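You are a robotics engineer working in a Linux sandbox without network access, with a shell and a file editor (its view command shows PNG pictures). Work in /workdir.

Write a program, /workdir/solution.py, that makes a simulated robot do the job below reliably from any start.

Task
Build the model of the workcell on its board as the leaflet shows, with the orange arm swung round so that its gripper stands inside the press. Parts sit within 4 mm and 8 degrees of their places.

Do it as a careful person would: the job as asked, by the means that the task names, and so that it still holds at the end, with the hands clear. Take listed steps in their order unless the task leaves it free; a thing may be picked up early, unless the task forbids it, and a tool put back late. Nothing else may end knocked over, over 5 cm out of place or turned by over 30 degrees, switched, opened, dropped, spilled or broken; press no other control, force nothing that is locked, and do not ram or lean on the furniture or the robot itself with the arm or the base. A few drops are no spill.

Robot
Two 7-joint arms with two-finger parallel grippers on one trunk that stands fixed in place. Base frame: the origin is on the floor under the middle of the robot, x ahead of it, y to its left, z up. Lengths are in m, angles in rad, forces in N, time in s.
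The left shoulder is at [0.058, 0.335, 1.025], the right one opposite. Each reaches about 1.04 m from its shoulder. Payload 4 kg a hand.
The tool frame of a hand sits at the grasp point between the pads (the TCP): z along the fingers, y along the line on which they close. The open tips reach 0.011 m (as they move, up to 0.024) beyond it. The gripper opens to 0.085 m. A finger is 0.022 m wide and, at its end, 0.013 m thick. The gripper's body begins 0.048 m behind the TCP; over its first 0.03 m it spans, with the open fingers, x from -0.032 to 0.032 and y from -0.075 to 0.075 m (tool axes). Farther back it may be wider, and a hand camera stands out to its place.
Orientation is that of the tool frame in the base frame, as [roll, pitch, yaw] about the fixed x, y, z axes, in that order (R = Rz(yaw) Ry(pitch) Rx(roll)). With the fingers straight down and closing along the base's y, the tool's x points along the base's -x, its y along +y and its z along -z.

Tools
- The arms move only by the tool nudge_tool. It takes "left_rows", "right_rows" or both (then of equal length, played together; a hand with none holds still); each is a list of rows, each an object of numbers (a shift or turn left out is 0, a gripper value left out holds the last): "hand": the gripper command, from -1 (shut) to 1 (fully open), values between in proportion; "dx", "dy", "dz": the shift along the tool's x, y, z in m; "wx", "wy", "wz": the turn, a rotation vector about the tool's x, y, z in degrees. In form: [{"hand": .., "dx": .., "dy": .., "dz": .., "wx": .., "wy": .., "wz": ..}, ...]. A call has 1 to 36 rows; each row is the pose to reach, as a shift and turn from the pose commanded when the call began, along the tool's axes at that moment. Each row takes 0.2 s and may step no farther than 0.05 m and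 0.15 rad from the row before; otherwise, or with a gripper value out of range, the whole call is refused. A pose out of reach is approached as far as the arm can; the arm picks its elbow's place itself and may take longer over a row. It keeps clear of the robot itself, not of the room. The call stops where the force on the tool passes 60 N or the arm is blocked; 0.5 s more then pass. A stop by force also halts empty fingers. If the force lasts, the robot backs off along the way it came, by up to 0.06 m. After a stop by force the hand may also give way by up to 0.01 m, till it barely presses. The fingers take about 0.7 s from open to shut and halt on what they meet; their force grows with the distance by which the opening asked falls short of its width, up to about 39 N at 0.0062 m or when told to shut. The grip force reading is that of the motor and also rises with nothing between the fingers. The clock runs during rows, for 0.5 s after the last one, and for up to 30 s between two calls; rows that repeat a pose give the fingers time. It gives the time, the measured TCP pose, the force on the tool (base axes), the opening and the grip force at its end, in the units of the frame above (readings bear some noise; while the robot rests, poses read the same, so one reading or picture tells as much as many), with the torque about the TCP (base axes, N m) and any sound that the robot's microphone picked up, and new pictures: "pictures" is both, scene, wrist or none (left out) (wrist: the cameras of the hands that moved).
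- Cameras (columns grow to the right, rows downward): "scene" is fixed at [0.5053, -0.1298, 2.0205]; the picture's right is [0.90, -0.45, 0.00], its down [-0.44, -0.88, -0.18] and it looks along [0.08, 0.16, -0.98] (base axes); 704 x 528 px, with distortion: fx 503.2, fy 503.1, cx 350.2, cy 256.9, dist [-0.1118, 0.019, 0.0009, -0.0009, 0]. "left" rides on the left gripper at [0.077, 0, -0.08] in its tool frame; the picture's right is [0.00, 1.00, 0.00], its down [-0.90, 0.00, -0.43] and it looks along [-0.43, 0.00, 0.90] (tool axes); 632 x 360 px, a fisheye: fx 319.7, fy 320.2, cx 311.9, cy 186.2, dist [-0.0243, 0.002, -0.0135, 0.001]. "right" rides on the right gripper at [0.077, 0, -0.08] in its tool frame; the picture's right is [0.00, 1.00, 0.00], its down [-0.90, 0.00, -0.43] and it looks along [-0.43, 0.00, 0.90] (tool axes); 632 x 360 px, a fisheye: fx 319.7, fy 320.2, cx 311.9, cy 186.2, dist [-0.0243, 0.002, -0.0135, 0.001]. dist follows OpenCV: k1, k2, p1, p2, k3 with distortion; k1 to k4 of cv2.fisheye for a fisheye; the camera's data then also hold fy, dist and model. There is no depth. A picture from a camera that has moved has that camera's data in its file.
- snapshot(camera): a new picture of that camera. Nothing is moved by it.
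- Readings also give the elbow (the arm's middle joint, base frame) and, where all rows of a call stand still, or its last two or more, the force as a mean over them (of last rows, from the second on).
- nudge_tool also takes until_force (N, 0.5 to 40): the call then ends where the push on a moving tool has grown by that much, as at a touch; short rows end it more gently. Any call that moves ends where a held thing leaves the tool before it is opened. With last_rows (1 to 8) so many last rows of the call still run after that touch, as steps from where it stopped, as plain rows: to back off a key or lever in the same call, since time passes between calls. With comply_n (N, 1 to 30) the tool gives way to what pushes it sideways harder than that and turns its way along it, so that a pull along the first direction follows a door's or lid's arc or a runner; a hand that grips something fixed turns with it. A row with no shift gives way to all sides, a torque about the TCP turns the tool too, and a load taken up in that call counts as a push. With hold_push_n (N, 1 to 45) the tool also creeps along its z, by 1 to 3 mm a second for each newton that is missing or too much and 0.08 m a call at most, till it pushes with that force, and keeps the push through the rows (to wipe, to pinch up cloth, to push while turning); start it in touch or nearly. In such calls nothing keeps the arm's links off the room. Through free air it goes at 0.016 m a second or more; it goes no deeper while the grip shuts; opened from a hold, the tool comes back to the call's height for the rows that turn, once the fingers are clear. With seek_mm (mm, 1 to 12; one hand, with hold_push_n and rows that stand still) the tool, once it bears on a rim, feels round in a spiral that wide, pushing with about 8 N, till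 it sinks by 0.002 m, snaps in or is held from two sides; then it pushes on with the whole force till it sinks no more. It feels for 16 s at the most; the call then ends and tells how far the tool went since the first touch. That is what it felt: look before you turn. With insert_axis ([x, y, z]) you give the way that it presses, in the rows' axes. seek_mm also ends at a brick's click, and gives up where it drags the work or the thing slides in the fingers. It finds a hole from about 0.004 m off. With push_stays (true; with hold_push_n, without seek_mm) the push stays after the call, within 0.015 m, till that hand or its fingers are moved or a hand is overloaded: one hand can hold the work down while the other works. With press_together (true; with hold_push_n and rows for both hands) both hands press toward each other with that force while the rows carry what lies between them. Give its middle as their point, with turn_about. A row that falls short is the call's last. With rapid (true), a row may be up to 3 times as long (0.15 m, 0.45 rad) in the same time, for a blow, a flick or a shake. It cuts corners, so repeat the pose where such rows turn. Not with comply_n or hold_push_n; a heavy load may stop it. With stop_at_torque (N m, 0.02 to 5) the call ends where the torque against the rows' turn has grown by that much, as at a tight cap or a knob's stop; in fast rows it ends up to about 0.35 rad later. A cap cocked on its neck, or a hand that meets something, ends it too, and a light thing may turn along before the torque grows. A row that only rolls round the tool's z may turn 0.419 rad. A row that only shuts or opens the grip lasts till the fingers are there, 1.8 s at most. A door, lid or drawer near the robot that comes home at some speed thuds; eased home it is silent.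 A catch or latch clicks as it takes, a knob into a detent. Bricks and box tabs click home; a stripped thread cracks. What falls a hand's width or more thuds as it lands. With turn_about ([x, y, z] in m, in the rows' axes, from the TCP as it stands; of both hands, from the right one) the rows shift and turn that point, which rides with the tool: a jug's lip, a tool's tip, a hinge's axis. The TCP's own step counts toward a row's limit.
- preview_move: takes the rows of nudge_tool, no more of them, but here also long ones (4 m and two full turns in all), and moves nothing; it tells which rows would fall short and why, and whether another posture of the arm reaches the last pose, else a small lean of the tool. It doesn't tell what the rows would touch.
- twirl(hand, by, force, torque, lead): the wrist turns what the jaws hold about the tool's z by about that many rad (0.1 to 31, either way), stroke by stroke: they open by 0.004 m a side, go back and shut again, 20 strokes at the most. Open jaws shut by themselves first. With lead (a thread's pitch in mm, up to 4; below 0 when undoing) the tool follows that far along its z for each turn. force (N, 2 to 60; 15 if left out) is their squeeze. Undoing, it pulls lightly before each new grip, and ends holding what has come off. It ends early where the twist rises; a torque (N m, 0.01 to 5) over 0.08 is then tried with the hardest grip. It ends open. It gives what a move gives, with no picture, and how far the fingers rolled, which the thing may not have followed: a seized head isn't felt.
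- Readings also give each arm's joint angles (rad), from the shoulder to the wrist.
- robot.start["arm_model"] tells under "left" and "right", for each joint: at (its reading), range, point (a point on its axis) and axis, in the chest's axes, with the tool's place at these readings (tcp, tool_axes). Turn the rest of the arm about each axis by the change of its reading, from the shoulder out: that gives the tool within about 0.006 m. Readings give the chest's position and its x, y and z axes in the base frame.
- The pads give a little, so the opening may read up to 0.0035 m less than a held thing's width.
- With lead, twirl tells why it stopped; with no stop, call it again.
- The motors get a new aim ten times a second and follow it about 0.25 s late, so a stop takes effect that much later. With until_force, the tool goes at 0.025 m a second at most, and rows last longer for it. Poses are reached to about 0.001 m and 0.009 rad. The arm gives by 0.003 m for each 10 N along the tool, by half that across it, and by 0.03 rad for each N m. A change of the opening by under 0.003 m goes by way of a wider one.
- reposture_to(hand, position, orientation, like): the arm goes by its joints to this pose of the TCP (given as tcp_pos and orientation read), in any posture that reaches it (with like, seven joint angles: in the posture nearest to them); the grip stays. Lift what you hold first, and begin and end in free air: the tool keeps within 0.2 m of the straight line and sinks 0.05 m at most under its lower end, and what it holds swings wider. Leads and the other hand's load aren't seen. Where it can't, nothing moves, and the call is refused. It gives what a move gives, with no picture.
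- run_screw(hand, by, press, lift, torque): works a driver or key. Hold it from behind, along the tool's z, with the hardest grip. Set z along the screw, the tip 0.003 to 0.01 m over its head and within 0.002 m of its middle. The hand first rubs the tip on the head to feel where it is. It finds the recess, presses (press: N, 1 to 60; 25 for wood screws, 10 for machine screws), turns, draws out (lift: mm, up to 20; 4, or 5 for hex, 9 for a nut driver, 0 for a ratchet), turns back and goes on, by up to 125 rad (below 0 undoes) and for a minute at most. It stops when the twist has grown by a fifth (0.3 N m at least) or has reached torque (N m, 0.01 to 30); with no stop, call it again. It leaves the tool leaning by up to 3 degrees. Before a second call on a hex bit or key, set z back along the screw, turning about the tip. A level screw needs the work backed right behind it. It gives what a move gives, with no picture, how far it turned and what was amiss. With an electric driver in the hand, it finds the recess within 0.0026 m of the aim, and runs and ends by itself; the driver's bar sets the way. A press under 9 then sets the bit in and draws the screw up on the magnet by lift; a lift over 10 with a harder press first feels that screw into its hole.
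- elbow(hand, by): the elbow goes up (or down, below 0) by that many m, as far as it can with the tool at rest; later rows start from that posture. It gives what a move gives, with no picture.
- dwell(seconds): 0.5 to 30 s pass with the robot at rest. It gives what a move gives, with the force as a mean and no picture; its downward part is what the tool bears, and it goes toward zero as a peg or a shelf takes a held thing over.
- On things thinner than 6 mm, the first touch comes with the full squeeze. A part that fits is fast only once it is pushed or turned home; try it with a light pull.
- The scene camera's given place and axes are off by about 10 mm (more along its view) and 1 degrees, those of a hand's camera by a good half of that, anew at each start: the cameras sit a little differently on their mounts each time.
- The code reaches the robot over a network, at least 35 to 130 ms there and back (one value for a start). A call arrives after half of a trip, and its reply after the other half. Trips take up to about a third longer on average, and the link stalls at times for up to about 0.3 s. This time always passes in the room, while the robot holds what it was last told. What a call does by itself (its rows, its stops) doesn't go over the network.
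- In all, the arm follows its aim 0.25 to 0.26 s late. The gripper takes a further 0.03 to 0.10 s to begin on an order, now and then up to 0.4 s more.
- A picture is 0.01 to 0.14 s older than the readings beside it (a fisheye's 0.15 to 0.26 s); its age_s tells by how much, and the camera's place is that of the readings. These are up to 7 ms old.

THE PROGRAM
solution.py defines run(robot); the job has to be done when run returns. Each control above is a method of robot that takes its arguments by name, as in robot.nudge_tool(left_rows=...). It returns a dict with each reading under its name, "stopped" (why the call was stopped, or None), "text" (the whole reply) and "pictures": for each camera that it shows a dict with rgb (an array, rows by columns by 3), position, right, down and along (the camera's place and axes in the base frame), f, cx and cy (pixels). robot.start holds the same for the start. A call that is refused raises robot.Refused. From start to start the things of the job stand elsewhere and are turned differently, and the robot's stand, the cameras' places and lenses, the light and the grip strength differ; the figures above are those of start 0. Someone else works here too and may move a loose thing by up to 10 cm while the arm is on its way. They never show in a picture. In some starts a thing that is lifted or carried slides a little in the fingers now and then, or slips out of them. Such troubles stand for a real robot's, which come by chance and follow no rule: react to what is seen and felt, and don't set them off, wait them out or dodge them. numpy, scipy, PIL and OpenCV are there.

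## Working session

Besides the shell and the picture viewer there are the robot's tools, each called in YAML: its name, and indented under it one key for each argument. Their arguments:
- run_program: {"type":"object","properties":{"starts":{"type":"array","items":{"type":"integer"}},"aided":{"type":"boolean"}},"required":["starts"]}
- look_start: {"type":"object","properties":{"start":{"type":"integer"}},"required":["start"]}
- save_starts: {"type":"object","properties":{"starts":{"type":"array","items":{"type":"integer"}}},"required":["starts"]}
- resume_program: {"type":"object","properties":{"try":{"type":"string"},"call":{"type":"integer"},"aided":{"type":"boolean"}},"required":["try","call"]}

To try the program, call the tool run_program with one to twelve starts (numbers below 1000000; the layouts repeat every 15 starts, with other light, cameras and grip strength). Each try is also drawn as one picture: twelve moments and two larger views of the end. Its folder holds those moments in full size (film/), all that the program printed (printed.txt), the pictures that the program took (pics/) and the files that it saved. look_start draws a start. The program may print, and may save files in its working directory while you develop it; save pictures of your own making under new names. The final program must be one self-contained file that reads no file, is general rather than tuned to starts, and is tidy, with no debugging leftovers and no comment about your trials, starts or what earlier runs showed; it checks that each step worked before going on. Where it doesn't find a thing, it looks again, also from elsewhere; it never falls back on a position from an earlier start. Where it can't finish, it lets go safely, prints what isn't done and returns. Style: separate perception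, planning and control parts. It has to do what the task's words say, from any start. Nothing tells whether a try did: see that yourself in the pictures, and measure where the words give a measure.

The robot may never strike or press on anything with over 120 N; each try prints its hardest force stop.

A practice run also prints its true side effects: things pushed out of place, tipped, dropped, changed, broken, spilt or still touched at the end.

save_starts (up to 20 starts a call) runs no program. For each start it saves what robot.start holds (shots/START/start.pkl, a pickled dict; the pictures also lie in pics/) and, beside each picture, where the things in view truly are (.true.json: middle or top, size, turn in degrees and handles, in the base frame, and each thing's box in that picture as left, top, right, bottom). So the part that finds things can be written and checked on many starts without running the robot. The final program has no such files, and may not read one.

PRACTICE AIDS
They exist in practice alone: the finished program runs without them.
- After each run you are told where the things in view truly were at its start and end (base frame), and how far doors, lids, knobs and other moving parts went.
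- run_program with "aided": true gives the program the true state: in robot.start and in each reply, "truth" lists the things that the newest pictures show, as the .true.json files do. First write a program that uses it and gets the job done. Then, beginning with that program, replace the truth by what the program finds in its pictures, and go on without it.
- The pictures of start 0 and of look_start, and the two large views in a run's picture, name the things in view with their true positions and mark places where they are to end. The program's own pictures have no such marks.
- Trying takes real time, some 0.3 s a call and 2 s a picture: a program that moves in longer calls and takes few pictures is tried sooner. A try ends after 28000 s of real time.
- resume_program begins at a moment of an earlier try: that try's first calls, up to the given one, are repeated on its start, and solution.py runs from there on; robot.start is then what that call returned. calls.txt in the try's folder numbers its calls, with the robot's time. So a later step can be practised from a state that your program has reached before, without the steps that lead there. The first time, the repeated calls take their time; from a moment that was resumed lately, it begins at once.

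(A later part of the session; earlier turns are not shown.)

```bash
cd /workdir && ls && wc -l src/* && cat dev/build.sh && cat src/28_scene.py
```

```text
dev
old
pics
runs
shots
solution.py
src
src_bak011
src_bak013
src_bak020
src_bak021
src_bak022
src_bak024
src_bak027
start0
v
   104 src/00_head.py
   281 src/10_shapes.py
   201 src/20_see.py
   158 src/25_search.py
   336 src/28_scene.py
   546 src/30_plan.py
   600 src/40_control.py
  2226 total
#!/bin/sh
cd /workdir && cat src/*.py "$@" > solution.py && python -c "import ast;ast.parse(open('solution.py').read())" && wc -l solution.py


def like(name, pose, other):
    """Of the poses that come to the same for a symmetric part, the one whose turn is nearest to another's."""
    period = PERIODS[kind_of(name)]
    return pose @ frame(yaw=period * np.round(wrap(yaw_of(other) - yaw_of(pose)) / period))


def best_views(views, shape, pose, others, count):
    """The views that show most of a shape, and from nearest."""
    points = apply(pose, shape.face_points[::20])
    return sorted(views, key=lambda view: np.linalg.norm(view.pose[:3, 3] - points.mean(0))
                  + view.hidden(points, others).mean())[:count]


def locate(view, shape, pose, holder, others):
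    """The pose of a part that another hand holds, which may sag or have turned in that hand's grip."""
    turns = [np.zeros(3), *np.radians(5) * np.vstack([np.eye(3), -np.eye(3)])]
    starts = [moved(pose, np.r_[0, 0, 0, holder[:3, :3] @ turn], holder[:3, 3]) for turn in turns]
    fits = [fit_pose([view], shape, start, slack(1.5, 1.5), others, (10, 6, 4, 2, 2)) for start in starts]
    best = max(fits, key=lambda fit: fit.support - 0.08 * (fit is not fits[0]))
    return best.pose if best.support > 0.45 else pose


def right_way_up(views, pose, others):
    """Tells the cabinet's top from its bottom by the seams and handles of its doors, which lie toward the top."""
    shape, height = SHAPES["cabinet"], 0.003 * pose[2, 2]
    zs, ys = np.mgrid[-17:17.1, -8:8.1:0.5] * MM
    for view in views:
        facing = unit(apply(inverse(pose), view.pose[:3, 3]) - shape.middle)[0]
        points = apply(pose, shape.middle + np.dstack([np.full_like(ys, np.sign(facing) * shape.high[0]), ys, zs]))
        if abs(facing) > 0.35 and not view.hidden(points[::4, ::8].reshape(-1, 3), others).any():
            height += (view.colours(points)[..., 0].std(1) * np.sign(zs[:, 0])).mean()
    return pose if height >= 0 else pose @ moved(np.eye(4), np.r_[0, 0, 0, np.pi, 0, 0], shape.middle)


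class Scene:
    """What is known of the bench: the poses of the board and of the things that have been found."""

    def __init__(self, board):
        self.poses, self.fitted, self.held = {"board": board}, set(), None
        self.spots, self.extent = [], BENCH[:, :2]
        self.table, self.board_seen = board[2, 3] - BOARD_THICKNESS * MM, board

    def things(self, *left_out):
        """Shapes and poses of the things that can hide others."""
        return [(shape_of(name), pose) for name, pose in self.poses.items() if name not in ("board", *left_out)]

    def outward(self):
        """The level direction from the press to the pedestal. The orange arm points against it."""
        return unit((self.poses["pedestal"] - self.poses["press"])[:3, 3] * [1, 1, 0])

    def goal(self, name):
        """Where a part belongs on the part that bears it."""
        joint = JOINTS[name]
        goal = self.poses[joint.base] @ frame(np.array(joint.place) * MM)
        if name in SAGS:
            x, y, _ = self.outward()
            goal = turned(goal, np.degrees(np.arctan2(y, x)) - yaw_of(goal), goal[:3, 3])
        return goal

    def nearest_goal(self, name, pose):
        return like(name, self.goal(name), pose)

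    def on_board(self, points):
        board = SHAPES["board"]
        return (np.abs(apply(inverse(self.poses["board"]), points)[..., :2]) < board.high[:2]).all(-1)

    @staticmethod
    def laid_down(name, pose, height):
        """The steady pose of a part on a level at some height that is most like the given pose."""
        shape = shape_of(name)
        rest = max(shape.rests, key=lambda rest: rest[2, :3] @ pose[2, :3])
        tilt = Rotation.align_vectors([UP], [pose[:3, :3] @ rest[2, :3]])[0].as_rotvec()
        level = moved(pose, np.r_[0, 0, 0, tilt], apply(pose, shape.middle))
        return shifted(level, UP * (height - apply(level, shape.corners)[:, 2].min()))

    def settled(self, name, pose):
        """The pose in which a part rests on the table or the board, if there is one close to the given pose."""
        shape = shape_of(name)
        for height in (self.table, self.poses["board"][2, 3]):
            laid = self.laid_down(name, pose, height)
            drop, tilt = apply(laid - pose, shape.middle)[2], np.linalg.norm(step_between(pose, laid)[3:])
            if abs(drop) < 4 * MM and tilt < 0.05 + 1.3 * MM / shape.radius:
                return laid
        return pose

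    def _has_room(self, name, pose, give=0.0):
        """Whether a thing could be there: borne by the table or by another thing, and not sunk into one."""
        shape = shape_of(name)
        points = apply(pose, (shape.face_points - 1.5 * MM * shape.face_normals)[::5])
        if "leaflet" in self.poses and name != "leaflet":
            local, leaflet = apply(inverse(self.poses["leaflet"]), points.mean(0)), SHAPES["leaflet"]
            margin = 0.02 * (tilt_of(pose) > 10)  # The leaflet's white margin can pass for a part on its edge.
            if abs(local[0]) < leaflet.high[0] + margin and local[1] > leaflet.low[1] - margin:
                return False
        depths = np.min([points[:, 2] - self.table] + [
            other.depth(apply(inverse(place), points))
            for other, place in [*self.things(name), (SHAPES["board"], self.poses["board"])]
            if np.linalg.norm(apply(place, other.middle) - points.mean(0)) < other.radius + shape.radius], axis=0)
        return depths.min() < 9 * MM + give and (depths < -give).mean() < 0.1

    def _guesses(self, name, relief, way):
        """The best (score, pose) matches of a thing's stencils for one way of being on the bench."""
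        kind, guesses = kind_of(name), []
        levels = [self.table] + [self.poses["board"][2, 3]] * (way != STANDING)
        if way == PERCHED:
            levels = [apply(self.poses[other], shape_of(other).corners)[:, 2].max()
                      for other in ("conveyor", "vat", "crown") if other in self.poses and other != name]
        for stencil, level in itertools.product(stencils(kind, way), levels):
            step = np.clip(np.degrees((6 if way == LEANING else 4) * MM / stencil.radius), 3, 10)
            yaws = np.arange(0, 360 if tilt_of(stencil.rest) else PERIODS[kind], step)
            found = relief.search(stencil, [level], yaws, colour=0.7)
            guesses += itertools.islice((guess for guess in found if self._has_room(name, guess[1])), 3)
        return sorted(guesses, key=lambda guess: -guess[0])[:25 if way == LEANING else 10]

    def find(self, name, relief, ways=(STANDING,)):
        """Searches a patch for a thing in one way of being there after the other, till it shows clearly.

        If it has been sighted already, that pose takes part as a guess and all the ways are tried.
        Gives how clearly it shows, from 0 (not found) to 1."""
        shape, others, sighted, found = shape_of(name), self.things(name), self.poses.pop(name, None), []
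        for way in ways:
            guesses = self._guesses(name, relief, way)
            if sighted is not None and way == ways[0]:
                guesses.append((max([0] + [score for score, _ in guesses]), sighted))
            stiffness = slack([4, 4, 0.3], [0.05, 0.05, 6]) if way == STANDING else slack([4, 4, 3], [4, 4, 6])
            for score, pose in guesses:
                views = best_views(relief.views, shape, pose, (), 4)
                fit = fit_pose(views, shape, pose, stiffness, others, (7, 5) * (way == LEANING) + (4, 3, 2, 2))
                merit = fit.support * min(1, 0.3 + colour_share(views, shape, fit.pose, others), fit.count / 100)
                fit.pose = self.settled(name, fit.pose)
                if merit > (0.3 if name == "leaflet" else 0.5) and self._has_room(name, fit.pose, 1.5 * MM):
                    found.append((score + merit * (name != "leaflet"), merit, fit))
            if sighted is None and any(merit > 0.75 for _, merit, _ in found):
                break
        if not found:
            return 0
        place = apply(max(found, key=lambda entry: entry[0])[2].pose, shape.middle)
        rivals = [entry for entry in found if np.linalg.norm(apply(entry[2].pose, shape.middle) - place) < 0.02]
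        _, merit, fit = max(rivals, key=lambda entry: entry[2].evidence)
        pose = right_way_up(relief.views, fit.pose, others) if name == "cabinet" else fit.pose
        self.poses[name] = like(name, pose, self.poses["board"])
        return merit

    def has_goal(self, name):
        """Whether the parts that bear this one are on the board."""
        needed = [JOINTS[name].base] + ["pedestal", "press"] * (name in SAGS)
        return all(other in self.poses and self.on_board(self.poses[other][:3, 3]) for other in needed)

    def at_goal(self, name, place):
        """Whether a place is so near to a part's goal that the part may have got in there."""
        reach = 0.03 + shape_of(name).radius
        return self.has_goal(name) and np.linalg.norm(self.goal(name)[:2, 3] - place[:2]) < reach

    def find_all(self, views):
        """Searches the whole bench for the leaflet and the parts, and notes where there is room to stand a part."""
        self.find("leaflet", Relief(views, BENCH[0, :2], BENCH[1, :2] + [0.1, 0], 0.25, 4 * MM))
        relief = Relief(views, *BENCH[:, :2], 0.11)
        for name in JOINTS:
            self.find(name, relief)
        parts, board = self.things("leaflet"), (SHAPES["board"], self.poses["board"])
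        self.spots = [np.r_[apply(pose, shape.middle)[:2], self.table] for shape, pose in parts]
        corners = np.vstack([apply(pose, shape.corners) for shape, pose in [*parts, board]])
        self.extent = corners[:, :2].min(0) + 0.02, corners[:, :2].max(0) - 0.02
        fences = ["right fence", "left fence"]
        if all(name in self.poses for name in fences):
            self.poses.update(zip(fences, sorted((self.poses[name] for name in fences), key=lambda pose: pose[1, 3])))

    def steady(self, view, load=()):
        """Corrects a view's pose by where it shows the board, which is loose and may have been pushed a little.

        False if the board does not show."""
        others, fits = self.things() + list(load), []
        for x, y in sorted(itertools.product(range(-8, 9, 4), repeat=2), key=np.linalg.norm):
            start = shifted(self.board_seen, [x * MM, y * MM, 0])
            fits.append(fit_pose([view], SHAPES["board"], start, slack(1.8, [0.2, 0.2, 0.4]), others, (6, 4, 2, 2)))
            if fits[-1].support > 0.84 or fits[-1].count < 60:
                break
        fit = max(fits, key=lambda fit: fit.support)
        if fit.support <= 0.5 or fit.count <= 60:
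            return False
        view.pose = self.poses["board"] @ inverse(fit.pose) @ view.pose
        if np.linalg.norm((fit.pose - self.board_seen)[:2, 3]) > 3.5 * MM and fit.count > 200:
            self.note_board(fit.pose)
        return True

    def note_board(self, pose):
        self.board_seen = frame([*pose[:2, 3], self.board_seen[2, 3]], yaw_of(pose))

    def catch_up(self):
        """Moves the board, and all that is on it, to where it was last seen."""
        motion = self.board_seen @ inverse(self.poses["board"])
        riders = [name for name, pose in self.poses.items() if self.on_board(pose[:3, 3])]
        self.poses.update({name: motion @ self.poses[name] for name in riders})

    def refit(self, name, views, stiffness, reaches, load=()):
        return fit_pose(views, shape_of(name), self.poses[name], stiffness, self.things(name) + list(load), reaches)

    def check(self, name, views, load=()):
        """Measures a part at its goal, where it may also sit high or askew. True if it is well seated."""
        shape, joint, others = shape_of(name), JOINTS[name], self.things(name) + list(load)
        seat = self.nearest_goal(name, self.poses.pop(name, self.poses["board"]))
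        self.fitted.discard(name)
        seat = seat @ SAGS.get(name, np.eye(4))
        if name in SAGS:
            stiffness = slack([1.5, 1.5, 1], [0.5, 1, 2], seat[:3, :3])
        else:
            stiffness = slack([1.5, 1.5, 0.5], [0.2, 0.2, 2])
        best = seated = fit_pose(views, shape, seat, stiffness, others, (6, 4, 2, 2))
        if best.support < 0.85:
            starts = [seat @ frame(UP * joint.depth * MM)]
            for axis, corner in itertools.product((0, 1), (shape.low, shape.high)):
                edge = np.eye(3)[axis] * corner[axis]
                tilt = np.cross(UP, unit(edge)) * min(joint.depth * MM / (shape.high - shape.low)[axis], 0.25)
                starts += [seat @ moved(np.eye(4), np.r_[unit(edge) * -slip * MM, tilt * share], edge)
                           for slip, share in ((0, 0.5), (0, 1), (5, 1), (8, 1.4))]
            fits = [fit_pose(views, shape, start, slack(3, 2.5), others, (8, 5, 3, 2, 2)) for start in starts]
            askew = max(fits, key=lambda fit: fit.found.sum())
            if askew.support > best.support + 0.15 / np.sqrt(len(views)) and askew.count > 0.7 * best.count:
                best = askew
        if best.support > 0.4 and best.support * colour_share(views, shape, best.pose, others) > 0.27:
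            self.poses[name], step = best.pose, step_between(seat, best.pose)
            if np.linalg.norm(step[:3]) < 3.2 * MM and np.linalg.norm(step[3:]) < np.radians(5):
                self.poses[name] = seated.pose
                self.fitted.add(name)
        return name in self.fitted

    def unsettled(self, views):
        """The fitted parts that the views do not show where they were. A part that bears a good one is good."""
        names, bearers = [], set()
        for name in [name for name in reversed(JOINTS) if name in self.fitted]:
            shape, pose, others = shape_of(name), self.poses[name], self.things(name)
            fit = fit_pose(best_views(views, shape, pose, others, 3), shape, pose, slack(1, 1), others, (4, 2, 2))
            if name in bearers or fit.support > 0.45 or fit.count < 50:
                bearers.add(JOINTS[name].base)
            else:
                names.insert(0, name)
        return names

    def gone(self, view, load=()):
        """The loose parts that the view should show well, but does not."""
        names = []
        for name in set(self.poses) & set(JOINTS) - self.fitted:
            points = apply(self.poses[name], shape_of(name).face_points[::20])
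            others = self.things(name) + list(load)
            if np.linalg.norm(points.mean(0) - view.pose[:3, 3]) < 0.35 and view.hidden(points, others).mean() < 0.4:
                fit = self.refit(name, [view], slack([2, 2, 0.5], [0.1, 0.1, 2]), (5, 3, 2), load)
                colour = colour_share([view], shape_of(name), fit.pose, others)
                if fit.count > 20 and fit.support < 0.4 and colour < 0.3:
                    names.append(name)
        return names


class Load:
    """A part between the fingers, kept as its pose in the frame of the hand's camera.

    The edges in the first picture serve as marks, by which later pictures show whether the part has slid."""

    def __init__(self, name, view, expected, twist, stiffness, others):
        """The more the closing pads have had to twist the part, the farther it may have slid along them."""
        self.name, self.shape = name, shape_of(name)
        along, count = unit(np.cross(UP, view.tool[:3, 1])), 4 + int(abs(twist) / 12)
        fits = [fit_pose([view], self.shape, shifted(expected, along * number * 2.5 * MM), stiffness, others)
                for number in range(-count, count + 1)]
        penalty = 250 / (10 + abs(twist))
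        best = max(fits, key=lambda fit: fit.support - penalty * abs((fit.pose - expected)[:3, 3] @ along))
        self.place = inverse(view.pose) @ best.pose
        edges = edges_of(view, self.shape, best.pose, others, lone=False)
        offsets, weights = edges.match(2)
        ranges = np.linalg.norm(edges.points - view.pose[:3, 3], axis=1)
        marks = edges.points + edges.sideways * (offsets * ranges / view.focal[0])[:, None]
        keep = weights > 0.25
        self.marks = apply(inverse(best.pose), marks[keep])
        self.sideways, self.telling = edges.sideways[keep] @ best.pose[:3, :3], np.abs(edges.across[keep, 1]) > 0.5

    def seen_from(self, camera):
        return camera @ self.place

    def shows_peg(self, view):
        """Whether a peg fills the part's socket. Past a peg that has missed, the orange arm shows through it."""
        pose = self.seen_from(view.pose)
        hole = apply(pose, [(x * MM, y * MM, 0) for x in range(-3, 4) for y in (-2, 0, 2)])
        rim = apply(pose, [(x * MM, y * MM, self.shape.high[2]) for x in (-7, 7) for y in (-3, 0, 3)])
        hole = hole[~view.hidden(hole, [(self.shape, pose)])]
        return len(hole) > 0 and view.colours(hole)[:, 1].mean() < view.colours(rim)[:, 1].mean() + 0.05

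    def _slides(self, view, xs, zs, turns):
        """Poses that the part may have slid to, and the stiffness of a fit that lets it slide."""
        pose, axes = self.seen_from(view.pose), view.tool[:3, :3]
        starts = [moved(pose, np.r_[axes @ [x * MM, 0, z * MM], axes[:, 1] * np.radians(turn)], view.tool[:3, 3])
                  for x, z, turn in itertools.product(xs, zs, turns)]
        return starts, slack([3, 0.3, 3], [0.3, 3, 0.3], axes)

    def _marks(self, views, pose):
        return [Edges(view, apply(pose, self.marks), self.sideways @ pose[:3, :3].T, 1.0) for view in views]

    def _kept(self, views):
        """The fit of the marks if the part has not moved."""
        pose = self.seen_from(views[0].pose)
        return fit_edges(functools.partial(self._marks, views), pose, pose, slack(0.15, 0.1), (2, 2))

    def unmoved(self, view):
        return self._kept([view]).found[self.telling].sum() > 0.75 * self.telling.sum()

    def follow(self, view, *more):
        """Takes note if the part has slid or turned between the pads. False if the marks do not show any more.

        More views, before other backgrounds, keep edges behind the part from passing for its own.
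        Another light moves the marks on rounded edges by a pixel or two, which is no slide."""
        views = [view, *more]
        for other in more:
            other.pose = view.pose
        kept, marks_at = self._kept(views), functools.partial(self._marks, views)
        starts, stiffness = self._slides(view, (0, -5, 5), (0, 4, 8, 12), (0, -4, 4, -8, 8, -13, 13, -19, 19))
        slid = max((fit_edges(marks_at, start, start, stiffness, (8, 5, 3, 2, 2)) for start in starts),
                   key=lambda fit: fit.found.sum() / len(views) - 100 * np.linalg.norm((fit.pose - kept.pose)[:3, 3]))
        slid = fit_edges(marks_at, slid.pose, kept.pose, stiffness / 9, (2, 2, 2))
        before, after = marks_at(kept.pose)[0], marks_at(slid.pose)[0]
        shifts = np.abs(((after.pixels - before.pixels) * before.across).sum(1))
        gain = (slid.found.sum() - kept.found.sum()) / len(views)
        if gain > 0.2 * self.telling.sum() + 3 and (shifts > 2.5).mean() > 0.1:
            self.place = inverse(view.pose) @ slid.pose
        return max(kept.support, slid.support) > 0.4

    def follow_from_aside(self, view, aside, others):
        """The same for a flat part, which its own hand sees edge-on, by a view from the other hand."""
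        starts, stiffness = self._slides(view, (0,), (0, 6, 12), (0, -6, 6, -13, 13, -20, 20))
        best = fit_pose([aside], self.shape, starts[0], stiffness, others, (3, 2, 2))
        if best.support < 0.7:
            starts += [starts[0] @ frame((x * MM, 0, 0)) for x in (-24, -16, -8, 8, 16, 24)]
            fits = [fit_pose([aside], self.shape, start, stiffness, others, (8, 5, 3, 2, 2)) for start in starts]
            best = max([best, *fits], key=lambda fit: fit.found.sum())
        if best.support > 0.4:
            self.place = inverse(view.pose) @ best.pose
        return best.support > 0.4
```

```bash
cd /workdir && sed -n 1,420p src/40_control.py
```

```text
# ======================================================================================
# Control
# ======================================================================================

class Trouble(Exception):
    """A step did not work out."""


class Arm:
    """One arm with its hand and camera."""

    def __init__(self, robot, side):
        self.robot, self.side, self.sign = robot, side, 1 if side == "left" else -1
        self._read(robot.start)
        picture = robot.start["pictures"][side]
        axes = Rotation.from_matrix(np.transpose([picture["right"], picture["down"], picture["along"]]))
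        self.mount = inverse(self.tool) @ frame(picture["position"], rotation=axes.as_matrix())
        self.rest, self.parked, self.wood = frame((0.42, self.sign * 0.45, 1.1), rotation=attitude(0)), False, None

    def _read(self, reply):
        rotation = Rotation.from_euler("xyz", reply[f"{self.side}_orientation"]).as_matrix()
        self.tool = frame(reply[f"{self.side}_tcp_pos"], rotation=rotation)
        self.gap, self.stopped = reply[f"{self.side}_finger_gap"], reply["stopped"]
        self.joints = reply[f"{self.side}_joint angles"]
        roll = -self.sign * np.degrees(self.joints[6])
        self.heading = roll + wrap(heading_and_swing(self.tool)[0] - roll)

    def _play(self, start, poses, gap=None, **options):
        rows = []
        for pose in poses:
            local = inverse(start) @ pose
            values = np.r_[local[:3, 3], np.degrees(turn_of(local))].tolist()
            rows.append(dict(zip(("dx", "dy", "dz", "wx", "wy", "wz"), values)))
            if gap is not None:
                rows[-1]["hand"] = float(np.clip(2 * gap / WIDEST - 1, -1, 1))
        self.parked = False
        try:
            self._read(self.robot.nudge_tool(**{f"{self.side}_rows": rows}, **options))
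        except self.robot.Refused as refusal:
            raise Trouble(str(refusal)) from refusal

    def move(self, path, pace=0.04, gap=None, **options):
        """Goes through some tool poses at a pace in metres a row. False if the robot stopped on the way."""
        path = [self.tool, *path]
        steps = [step_between(a, b) for a, b in zip(path, path[1:])]
        lengths = [max(np.linalg.norm(step[:3]), np.linalg.norm(step[3:]) / 3.3, 1e-9) for step in steps]
        effort = np.cumsum([0] + lengths)
        poses = []
        for mark in np.interp(np.linspace(0, effort[-1], int(effort[-1] / pace) + 2), effort, np.arange(len(path))):
            index = min(int(mark), len(steps) - 1)
            poses.append(moved(path[index], steps[index] * (mark - index), path[index][:3, 3]))
        for first in range(0, len(poses) - 1, 22):
            self._play(poses[first], poses[first + 1:first + 23], gap, **options)
            if self.stopped:
                return False
        return True

    def _untwist(self):
        """If the wrist has flipped over, rises into free air and takes up the usual posture again."""
        if abs(self.joints[4]) < 2.3 and self.joints[5] > 0:
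            return
        self.move([within_reach(self.side, shifted(self.tool, UP * max(1.03 - self.tool[2, 3], 0)))], 0.025)
        usual = [*self.robot.start[f"{self.side}_joint angles"][:6], 0.0]
        angles = Rotation.from_matrix(self.rest[:3, :3]).as_euler("xyz").tolist()
        with contextlib.suppress(self.robot.Refused):
            self._read(self.robot.reposture_to(
                hand=self.side, position=self.rest[:3, 3].tolist(), orientation=angles, like=usual))

    def travel(self, scene, end, points, pace=0.04, gap=None):
        """Goes to a tool pose over the things on the bench."""
        for _ in range(2):
            self._untwist()
            for leg in route(scene, self.side, self.tool, self.heading, end, points):
                if not self.move(leg[1:], pace, gap):
                    raise Trouble(self.stopped)
            miss = step_between(self.tool, end)
            if np.linalg.norm(miss[:3]) < 8 * MM and np.linalg.norm(miss[3:]) < 0.045:
                return
        raise Trouble("the arm fell short")

    def set_gap(self, gap):
        self._play(self.tool, [self.tool], gap)

    def pushing(self, force):
        """The options of a move that keeps up a push straight down."""
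        return dict(hold_push_n=force, insert_axis=(-self.tool[2, :3]).tolist())

    def press(self, force, **options):
        """Pushes straight down while the tool stands still."""
        self._play(self.tool, [self.tool] * 6, **self.pushing(force), **options)

    def look(self):
        self._read(self.robot.dwell(seconds=0.5))
        picture = self.robot.snapshot(camera=self.side)["pictures"][self.side]
        return View(picture, self.tool, self.gap, self.tool @ self.mount, self.wood)

    def park(self, scene):
        if not self.parked:
            self.travel(scene, self.rest, hand_points(WIDEST))
            self.parked = True


class Builder:
    """Surveys the bench, then fits the parts one after the other and checks each."""

    ATTEMPTS = 20

    def __init__(self, robot):
        self.arms = {side: Arm(robot, side) for side in SIDES}
        self.scene, self.load, self.last_seen, self.dropped = None, None, {}, False

    def _other(self, side):
        return self.arms[SIDES[1 - SIDES.index(side)]]

    def _use(self, side):
        """One arm works at a time; the other waits aside."""
        self._other(side).park(self.scene)
        return self.arms[side]

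    def _view(self, side, target, distance, heading=0, lean=25):
        arm = self._use(side)
        pose = lookout(self.scene, side, arm.mount, np.asarray(target), distance, heading, lean)
        arm.travel(self.scene, pose, hand_points(WIDEST), gap=WIDEST)
        return arm.look()

    # ---- finding things

    def _first_sight(self):
        """Looks along the bench till the board shows."""
        middle = BENCH.mean(0)
        for side, x, y in (("left", -0.08, 0.1), ("left", 0, 0.35), ("right", -0.08, -0.1), ("right", 0, -0.35)):
            view = self._view(side, middle + [x, y, 0], 0.35)
            fit = find_board(view)
            if fit:
                return side, view, fit
        raise Trouble("the board was not found")

    def _sweep(self, side, centre):
        """Views of one arm's half of the bench, from above."""
        sign = self.arms[side].sign
        return [self._view(side, centre + [x, sign * y, 0], 0.32) for x, y in ((-0.1, 0.29), (0.02, 0.42), (0.18, 0.3))]

    def survey(self):
        """Finds the board, calibrates both cameras on it and finds the parts."""
        side, view, first = self._first_sight()
        centre, taken = first.pose[:3, 3], [(side, view)]
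        for side in sorted(SIDES, key=lambda other: other != side):
            sign = self.arms[side].sign
            views = [self._view(side, centre + [0, sign * 0.08, 0], 0.35)] if side != taken[0][0] else []
            views += self._sweep(side, centre)
            views.append(self._view(side, centre + [0, sign * 0.05, 0], 0.3, -sign * 80, 55))
            views.append(self._view(side, centre + [0, sign * 0.07, 0], 0.26, sign * 80, -10))
            taken += [(side, view) for view in views]
        sightings = [(side, view, fit) for side, view in taken if (fit := find_board(view, first.pose))]
        board, mounts = calibrate(sightings, {side: arm.mount for side, arm in self.arms.items()})
        for side, arm in self.arms.items():
            views = [view for taker, view in taken if taker == side]
            arm.mount, arm.wood = mounts[side], wood_colour(views, board)
            for view in views:
                view.pose, view.wood = view.tool @ arm.mount, arm.wood
        self.scene = Scene(board)
        self.scene.find_all([view for _, view in taken])

    def _check_board(self, side):
        """Finds the board anew if it does not show where it was."""
        if not self.scene.steady(self._view(side, self.scene.poses["board"][:3, 3], 0.35)):
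            self.scene.note_board(self._first_sight()[2].pose)

    def _lose(self, name, place=None):
        pose = self.scene.poses.pop(name, None)
        self.scene.fitted.discard(name)
        self.last_seen[name] = apply(pose, shape_of(name).middle) if place is None else place

    def _views_around(self, centre):
        """Steadied views of a point on the board from four sides."""
        views = []
        for side in sorted(SIDES, key=lambda side: self.arms[side].parked):
            sign = self.arms[side].sign
            views += [self._view(side, centre + [0, sign * 0.06, 0], 0.3, -sign * heading, lean)
                      for heading, lean in ((80, 55), (0, 25))]
        for view in views:
            self.scene.steady(view)
        return views

    def _views_aslant(self, place):
        """Steadied close views of a point from above and from two sides, as far as an arm can take them."""
        side, views = "left" if place[1] > 0 else "right", []
        for choices in (((-55, 55), (-80, 55), (100, -5)), ((0, 25),), ((55, 55), (80, 55), (-100, -5))):
            for heading, lean in choices:
                if strain(side, lookout(self.scene, side, self.arms[side].mount, place, 0.24, heading, lean)) < 3.5:
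                    views.append(self._view(side, place, 0.24, heading, lean))
                    self.scene.steady(views[-1])
                    break
        return views

    def _reliefs(self, name):
        """Ever wider looks for a part: around where it was last seen, then all over the bench."""
        centre, views = self.scene.poses["board"][:3, 3], []
        if name in self.last_seen:
            near = np.r_[self.last_seen[name][:2], self.scene.table]
            for x, y in ((-0.06, -0.05), (0.05, 0.05), (0.08, -0.08), (-0.08, 0.08)):
                views.append(self._view("left" if near[1] > 0 else "right", near + [x, y, 0], 0.32))
                self.scene.steady(views[-1])
                if len(views) % 2 == 0:
                    yield Relief(views, near[:2] - 0.16, near[:2] + 0.16, 0.12), FALLEN if views[2:] else [LYING]
        for side in SIDES:
            views += self._sweep(side, centre)
            views += [self._view(side, centre + [x, self.arms[side].sign * 0.08, 0], 0.32) for x in (-0.07, 0.12)]
        yield Relief(views, *BENCH[:, :2], 0.12, 3 * MM), FALLEN

    def _confirm(self, name, views):
        """Makes sure by more views, from aslant, of a part that has been sighted, and of the way it lies."""
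        place = apply(self.scene.poses[name], shape_of(name).middle)
        views = self._views_aslant(place) + best_views(views, shape_of(name), self.scene.poses[name], (), 4)
        return self.scene.find(name, Relief(views, place[:2] - 0.025, place[:2] + 0.025, 0.12), FALLEN)

    def _sightings_in_goal(self, name):
        views = self._views_around(self.scene.goal(name)[:3, 3])
        if self.scene.check(name, views):
            yield 1, self.scene.poses[name]
        elif (askew := self.scene.poses.get(name)) is not None:
            yield self._confirm(name, views), self.scene.poses.get(name, askew)

    def _sightings(self, name):
        """Yields how clearly a part shows, and its pose, from the likeliest place on."""
        scene = self.scene
        near_goal = name in self.last_seen and scene.at_goal(name, self.last_seen[name])
        if near_goal:
            yield from self._sightings_in_goal(name)
        for relief, ways in self._reliefs(name):
            if scene.find(name, relief, ways) and (merit := self._confirm(name, relief.views)):
                yield merit, scene.poses[name]
        if not near_goal and scene.has_goal(name):
            yield from self._sightings_in_goal(name)

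    def _search(self, name):
        """Looks for a missing part. A doubtful sighting counts only if no clear one turns up."""
        doubtful = []
        for merit, pose in self._sightings(name):
            if merit > 0.6:
                return
            self.scene.poses.pop(name, None)
            doubtful.append(pose)
        if not doubtful:
            raise Trouble(f"the {name} was not found")
        self.scene.poses[name] = doubtful[0]

    def _watch(self, view, load=()):
        """Takes note of loose parts that are no longer where they were."""
        gone = self.scene.gone(view, load)
        for name in gone:
            self._lose(name)
        return gone

    def inspect(self):
        """Looks at the model from all sides. Parts that are out of place count as loose again."""
        scene, self.dropped = self.scene, False
        views = self._views_around(scene.poses["board"][:3, 3] + 0.05 * UP)
        for name in scene.unsettled(views):
            if not (scene.at_goal(name, scene.poses[name][:3, 3]) and scene.check(name, views)):
                print(f"{name}: it is out of place")
                scene.fitted.discard(name)

    # ---- one carry

    def _take(self, arm, transfer):
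        scene, name, grip, shape = self.scene, transfer.name, transfer.grip, shape_of(transfer.name)
        for _ in range(3):
            pose = scene.poses[name]
            back = backed_off(transfer.aligned(pose) @ grip.pose, shape, pose)
            hand = hand_points(round(transfer.opening, 3))
            arm.travel(scene, within_reach(arm.side, back), hand, gap=transfer.opening)
            view = arm.look()
            if gone := self._watch(view):
                raise Trouble(f"not where it was: {', '.join(gone)}")
            fit = scene.refit(name, [view], slack([3, 3, 0.5], [0.2, 0.2, 3]), (10, 6, 4, 2, 2))
            if fit.support < 0.45:
                self._lose(name)
                raise Trouble("it does not show where it was")
            scene.poses[name] = scene.settled(name, fit.pose)
            if np.linalg.norm(apply(fit.pose, grip.spot) - apply(pose, grip.spot)) < 5 * MM:
                break
        pose = transfer.aligned(scene.poses[name])
        tool = pose @ grip.pose
        back = shifted(tool, way_back(tool) * (arm.tool - tool)[2, 3] / way_back(tool)[2])
        try:
            self._close_in(arm, transfer, within_reach(arm.side, back), tool)
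        except Trouble:
            self._lose(name)
            raise
        del scene.poses[name]
        self._hold(arm, transfer, pose, slack([2, 2, 0.7], [0.2, 0.2, 1.5]))

    def _close_in(self, arm, transfer, back, tool):
        """Goes in to a part and shuts the hand. Comes out again if that does not hold it."""
        if not arm.move([back, tool], 0.02, until_force=7):
            arm.move([back], 0.02)
            raise Trouble("the fingers met something")
        if transfer.grip.grope:
            arm.move([shifted(tool, -transfer.grip.grope * UP)], 0.001, until_force=2)
        arm.set_gap(0)
        if abs(arm.gap - transfer.grip.width) > min(5 * MM, 0.6 * transfer.grip.width):
            arm.set_gap(transfer.opening)
            arm.move([back], 0.02)
            raise Trouble("the grip missed")

    def _hold(self, arm, transfer, pose, stiffness):
        """Sees how a part has come to lie between the pads, from its pose before they shut."""
        view, closing = arm.look(), arm.tool[:3, 1]
        centred = shifted(pose, closing * ((arm.tool[:3, 3] - apply(pose, transfer.grip.spot)) @ closing))
        self.load = Load(transfer.name, view, centred, transfer.twist, stiffness, self.scene.things())
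        self.scene.held = transfer.name

    def _hand_over(self, giver, transfer):
        """Holds the load up and lets the other hand take it."""
        taker, onward, shape = self._other(giver.side), transfer.onward, self.load.shape
        self._carry(giver, transfer.goal)
        view = giver.look()
        if not (self.load.unmoved(view) or self.load.follow(view)) or giver.gap < transfer.grip.width / 2:
            raise Trouble("it is not in the hand as it was")
        pose = self.load.seen_from(view.pose)
        taker.travel(self.scene, drawn_back(pose @ onward.grip.pose, 0.11), hand_points(WIDEST), gap=onward.opening)
        for distance in (0.07, 0.045):
            taker.move([drawn_back(pose @ onward.grip.pose, distance)], 0.02)
            pose = locate(taker.look(), shape, pose, giver.tool, [(hand_shape(round(giver.gap, 3)), giver.tool)])
        tool = pose @ onward.grip.pose
        self._close_in(taker, onward, drawn_back(tool, 0.045), tool)
        giver.set_gap(release_gap(transfer.grip))
        giver.move([drawn_back(giver.tool, 0.08)], 0.015)
        self._hold(taker, onward, pose, slack([2, 1, 2], [1, 1.5, 1], taker.tool[:3, :3]))

    def _held(self, arm):
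        """The load's pose in the tool frame."""
        return self.load.seen_from(arm.mount)

    def _carry(self, arm, pose):
        held = self._held(arm)
        points = np.vstack([hand_points(round(arm.gap, 3)), apply(held, self.load.shape.face_points)])
        self._use(arm.side).travel(self.scene, within_reach(arm.side, pose @ inverse(held)), points, 0.025)

    def _witness(self, arm, transfer):
        """A hand sees a fence only edge-on. Brings the other to look on, and gives that arm."""
        other = self._other(arm.side)
        target = transfer.goal[:3, 3] + [-0.2, other.sign * 0.02, 0.03]
        pose = lookout(self.scene, other.side, other.mount, target, 0.26, -other.sign * 75, 35)
        other.travel(self.scene, pose, hand_points(WIDEST), gap=WIDEST)
        return other

    def _behold(self, arm, witness):
        """Steadied views of a hand and its witness, and the shapes and poses of that hand and its load."""
        views = [each.look() for each in (arm, witness) if each]
        load = [(self.load.shape, self.load.seen_from(views[0].pose))] if self.load else []
        for view in views:
            self.scene.steady(view, load)
        hand = views[0].pose @ inverse(arm.mount)
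        return views, [(hand_shape(round(arm.gap, 3)), hand)] * bool(witness)

    def _glance(self, arm):
        """A view from a little higher up."""
        tool = arm.tool
        arm.move([within_reach(arm.side, shifted(tool, 0.04 * UP))], 0.02)
        view = arm.look()
        arm.move([tool], 0.02)
        return view

    def _measure(self, arm, transfer, witness):
        """The load's pose and its goal, as the newest pictures show them."""
        scene, name, load = self.scene, transfer.name, self.load
        views, _ = self._behold(arm, witness)
        if kind_of(name) == "fence":
            found = not witness or load.follow_from_aside(*views, scene.things())
        elif not (found := load.unmoved(views[0])):
            higher = self._glance(arm)
            views, _ = self._behold(arm, witness)
            found = load.follow(views[0], higher)
        if not found or arm.gap < transfer.grip.width / 2:
            raise Trouble("it is not in the hand as it was")
        pose, base = load.seen_from(views[0].pose), JOINTS[name].base
        if not transfer.final:
            return pose, transfer.goal
        if base != "board":
            loose = base == "forearm"
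            stiffness = slack([1.5, 1.5, 0.5], [0.2, 0.2, 1.5]) if loose else slack([0.5, 0.5, 0.3], [0.1, 0.1, 1])
            fit = scene.refit(base, views, stiffness, (5, 3, 2, 2), [(load.shape, pose)])
            if fit.support > 0.5:
                scene.poses[base] = fit.pose
        return pose, scene.nearest_goal(name, pose)

    def _line_up(self, arm, transfer, witness, height, turn=0.0, tolerance=1.3 * MM):
        """Brings the load to a height above its goal. Gives the tool pose that would seat it."""
        for look in range(5):
            pose, goal = self._measure(arm, transfer, witness)
            step = step_between(pose, turned(goal, turn, goal[:3, 3]))
            if np.linalg.norm(step[3:5]) < np.radians(0.6):
                step[3:5] = 0
            seated = moved(arm.tool, step, pose[:3, 3])
            errors = np.linalg.norm(step[:2]) + self.load.shape.radius * np.linalg.norm(step[3:]) / 2
            if look == 4 or (errors < tolerance and abs(step[2] + height) < 3 * MM):
                break
            above = shifted(seated, UP * max(-step[2], height + 3 * MM))
            if not arm.move([above, shifted(seated, UP * height)], 0.003):
                raise Trouble(arm.stopped)
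        return seated

    def _push_in(self, arm, seated, depth, seek):
        """Lowers the load and presses on it; on a rim it may feel for the way in. True if it went in."""
        arm.move([shifted(seated, UP * (depth + 1.5 * MM)), shifted(seated, -2 * MM * UP)], 0.002, until_force=4)
        for options in [{}] + [{"seek_mm": 3}] * seek:
            if arm.gap > 1.5 * MM:
                arm.press(5, **options)
                if arm.tool[2, 3] - seated[2, 3] < depth / 2:
                    return True
        return False

    def _slip_on(self, arm, seated, depth):
        """Lowers the gripper onto its peg and jiggles it home. True if it went on.

        Under a push the peg yields down and forward, so the socket starts ahead of it, and a miss is seen, not felt."""
```

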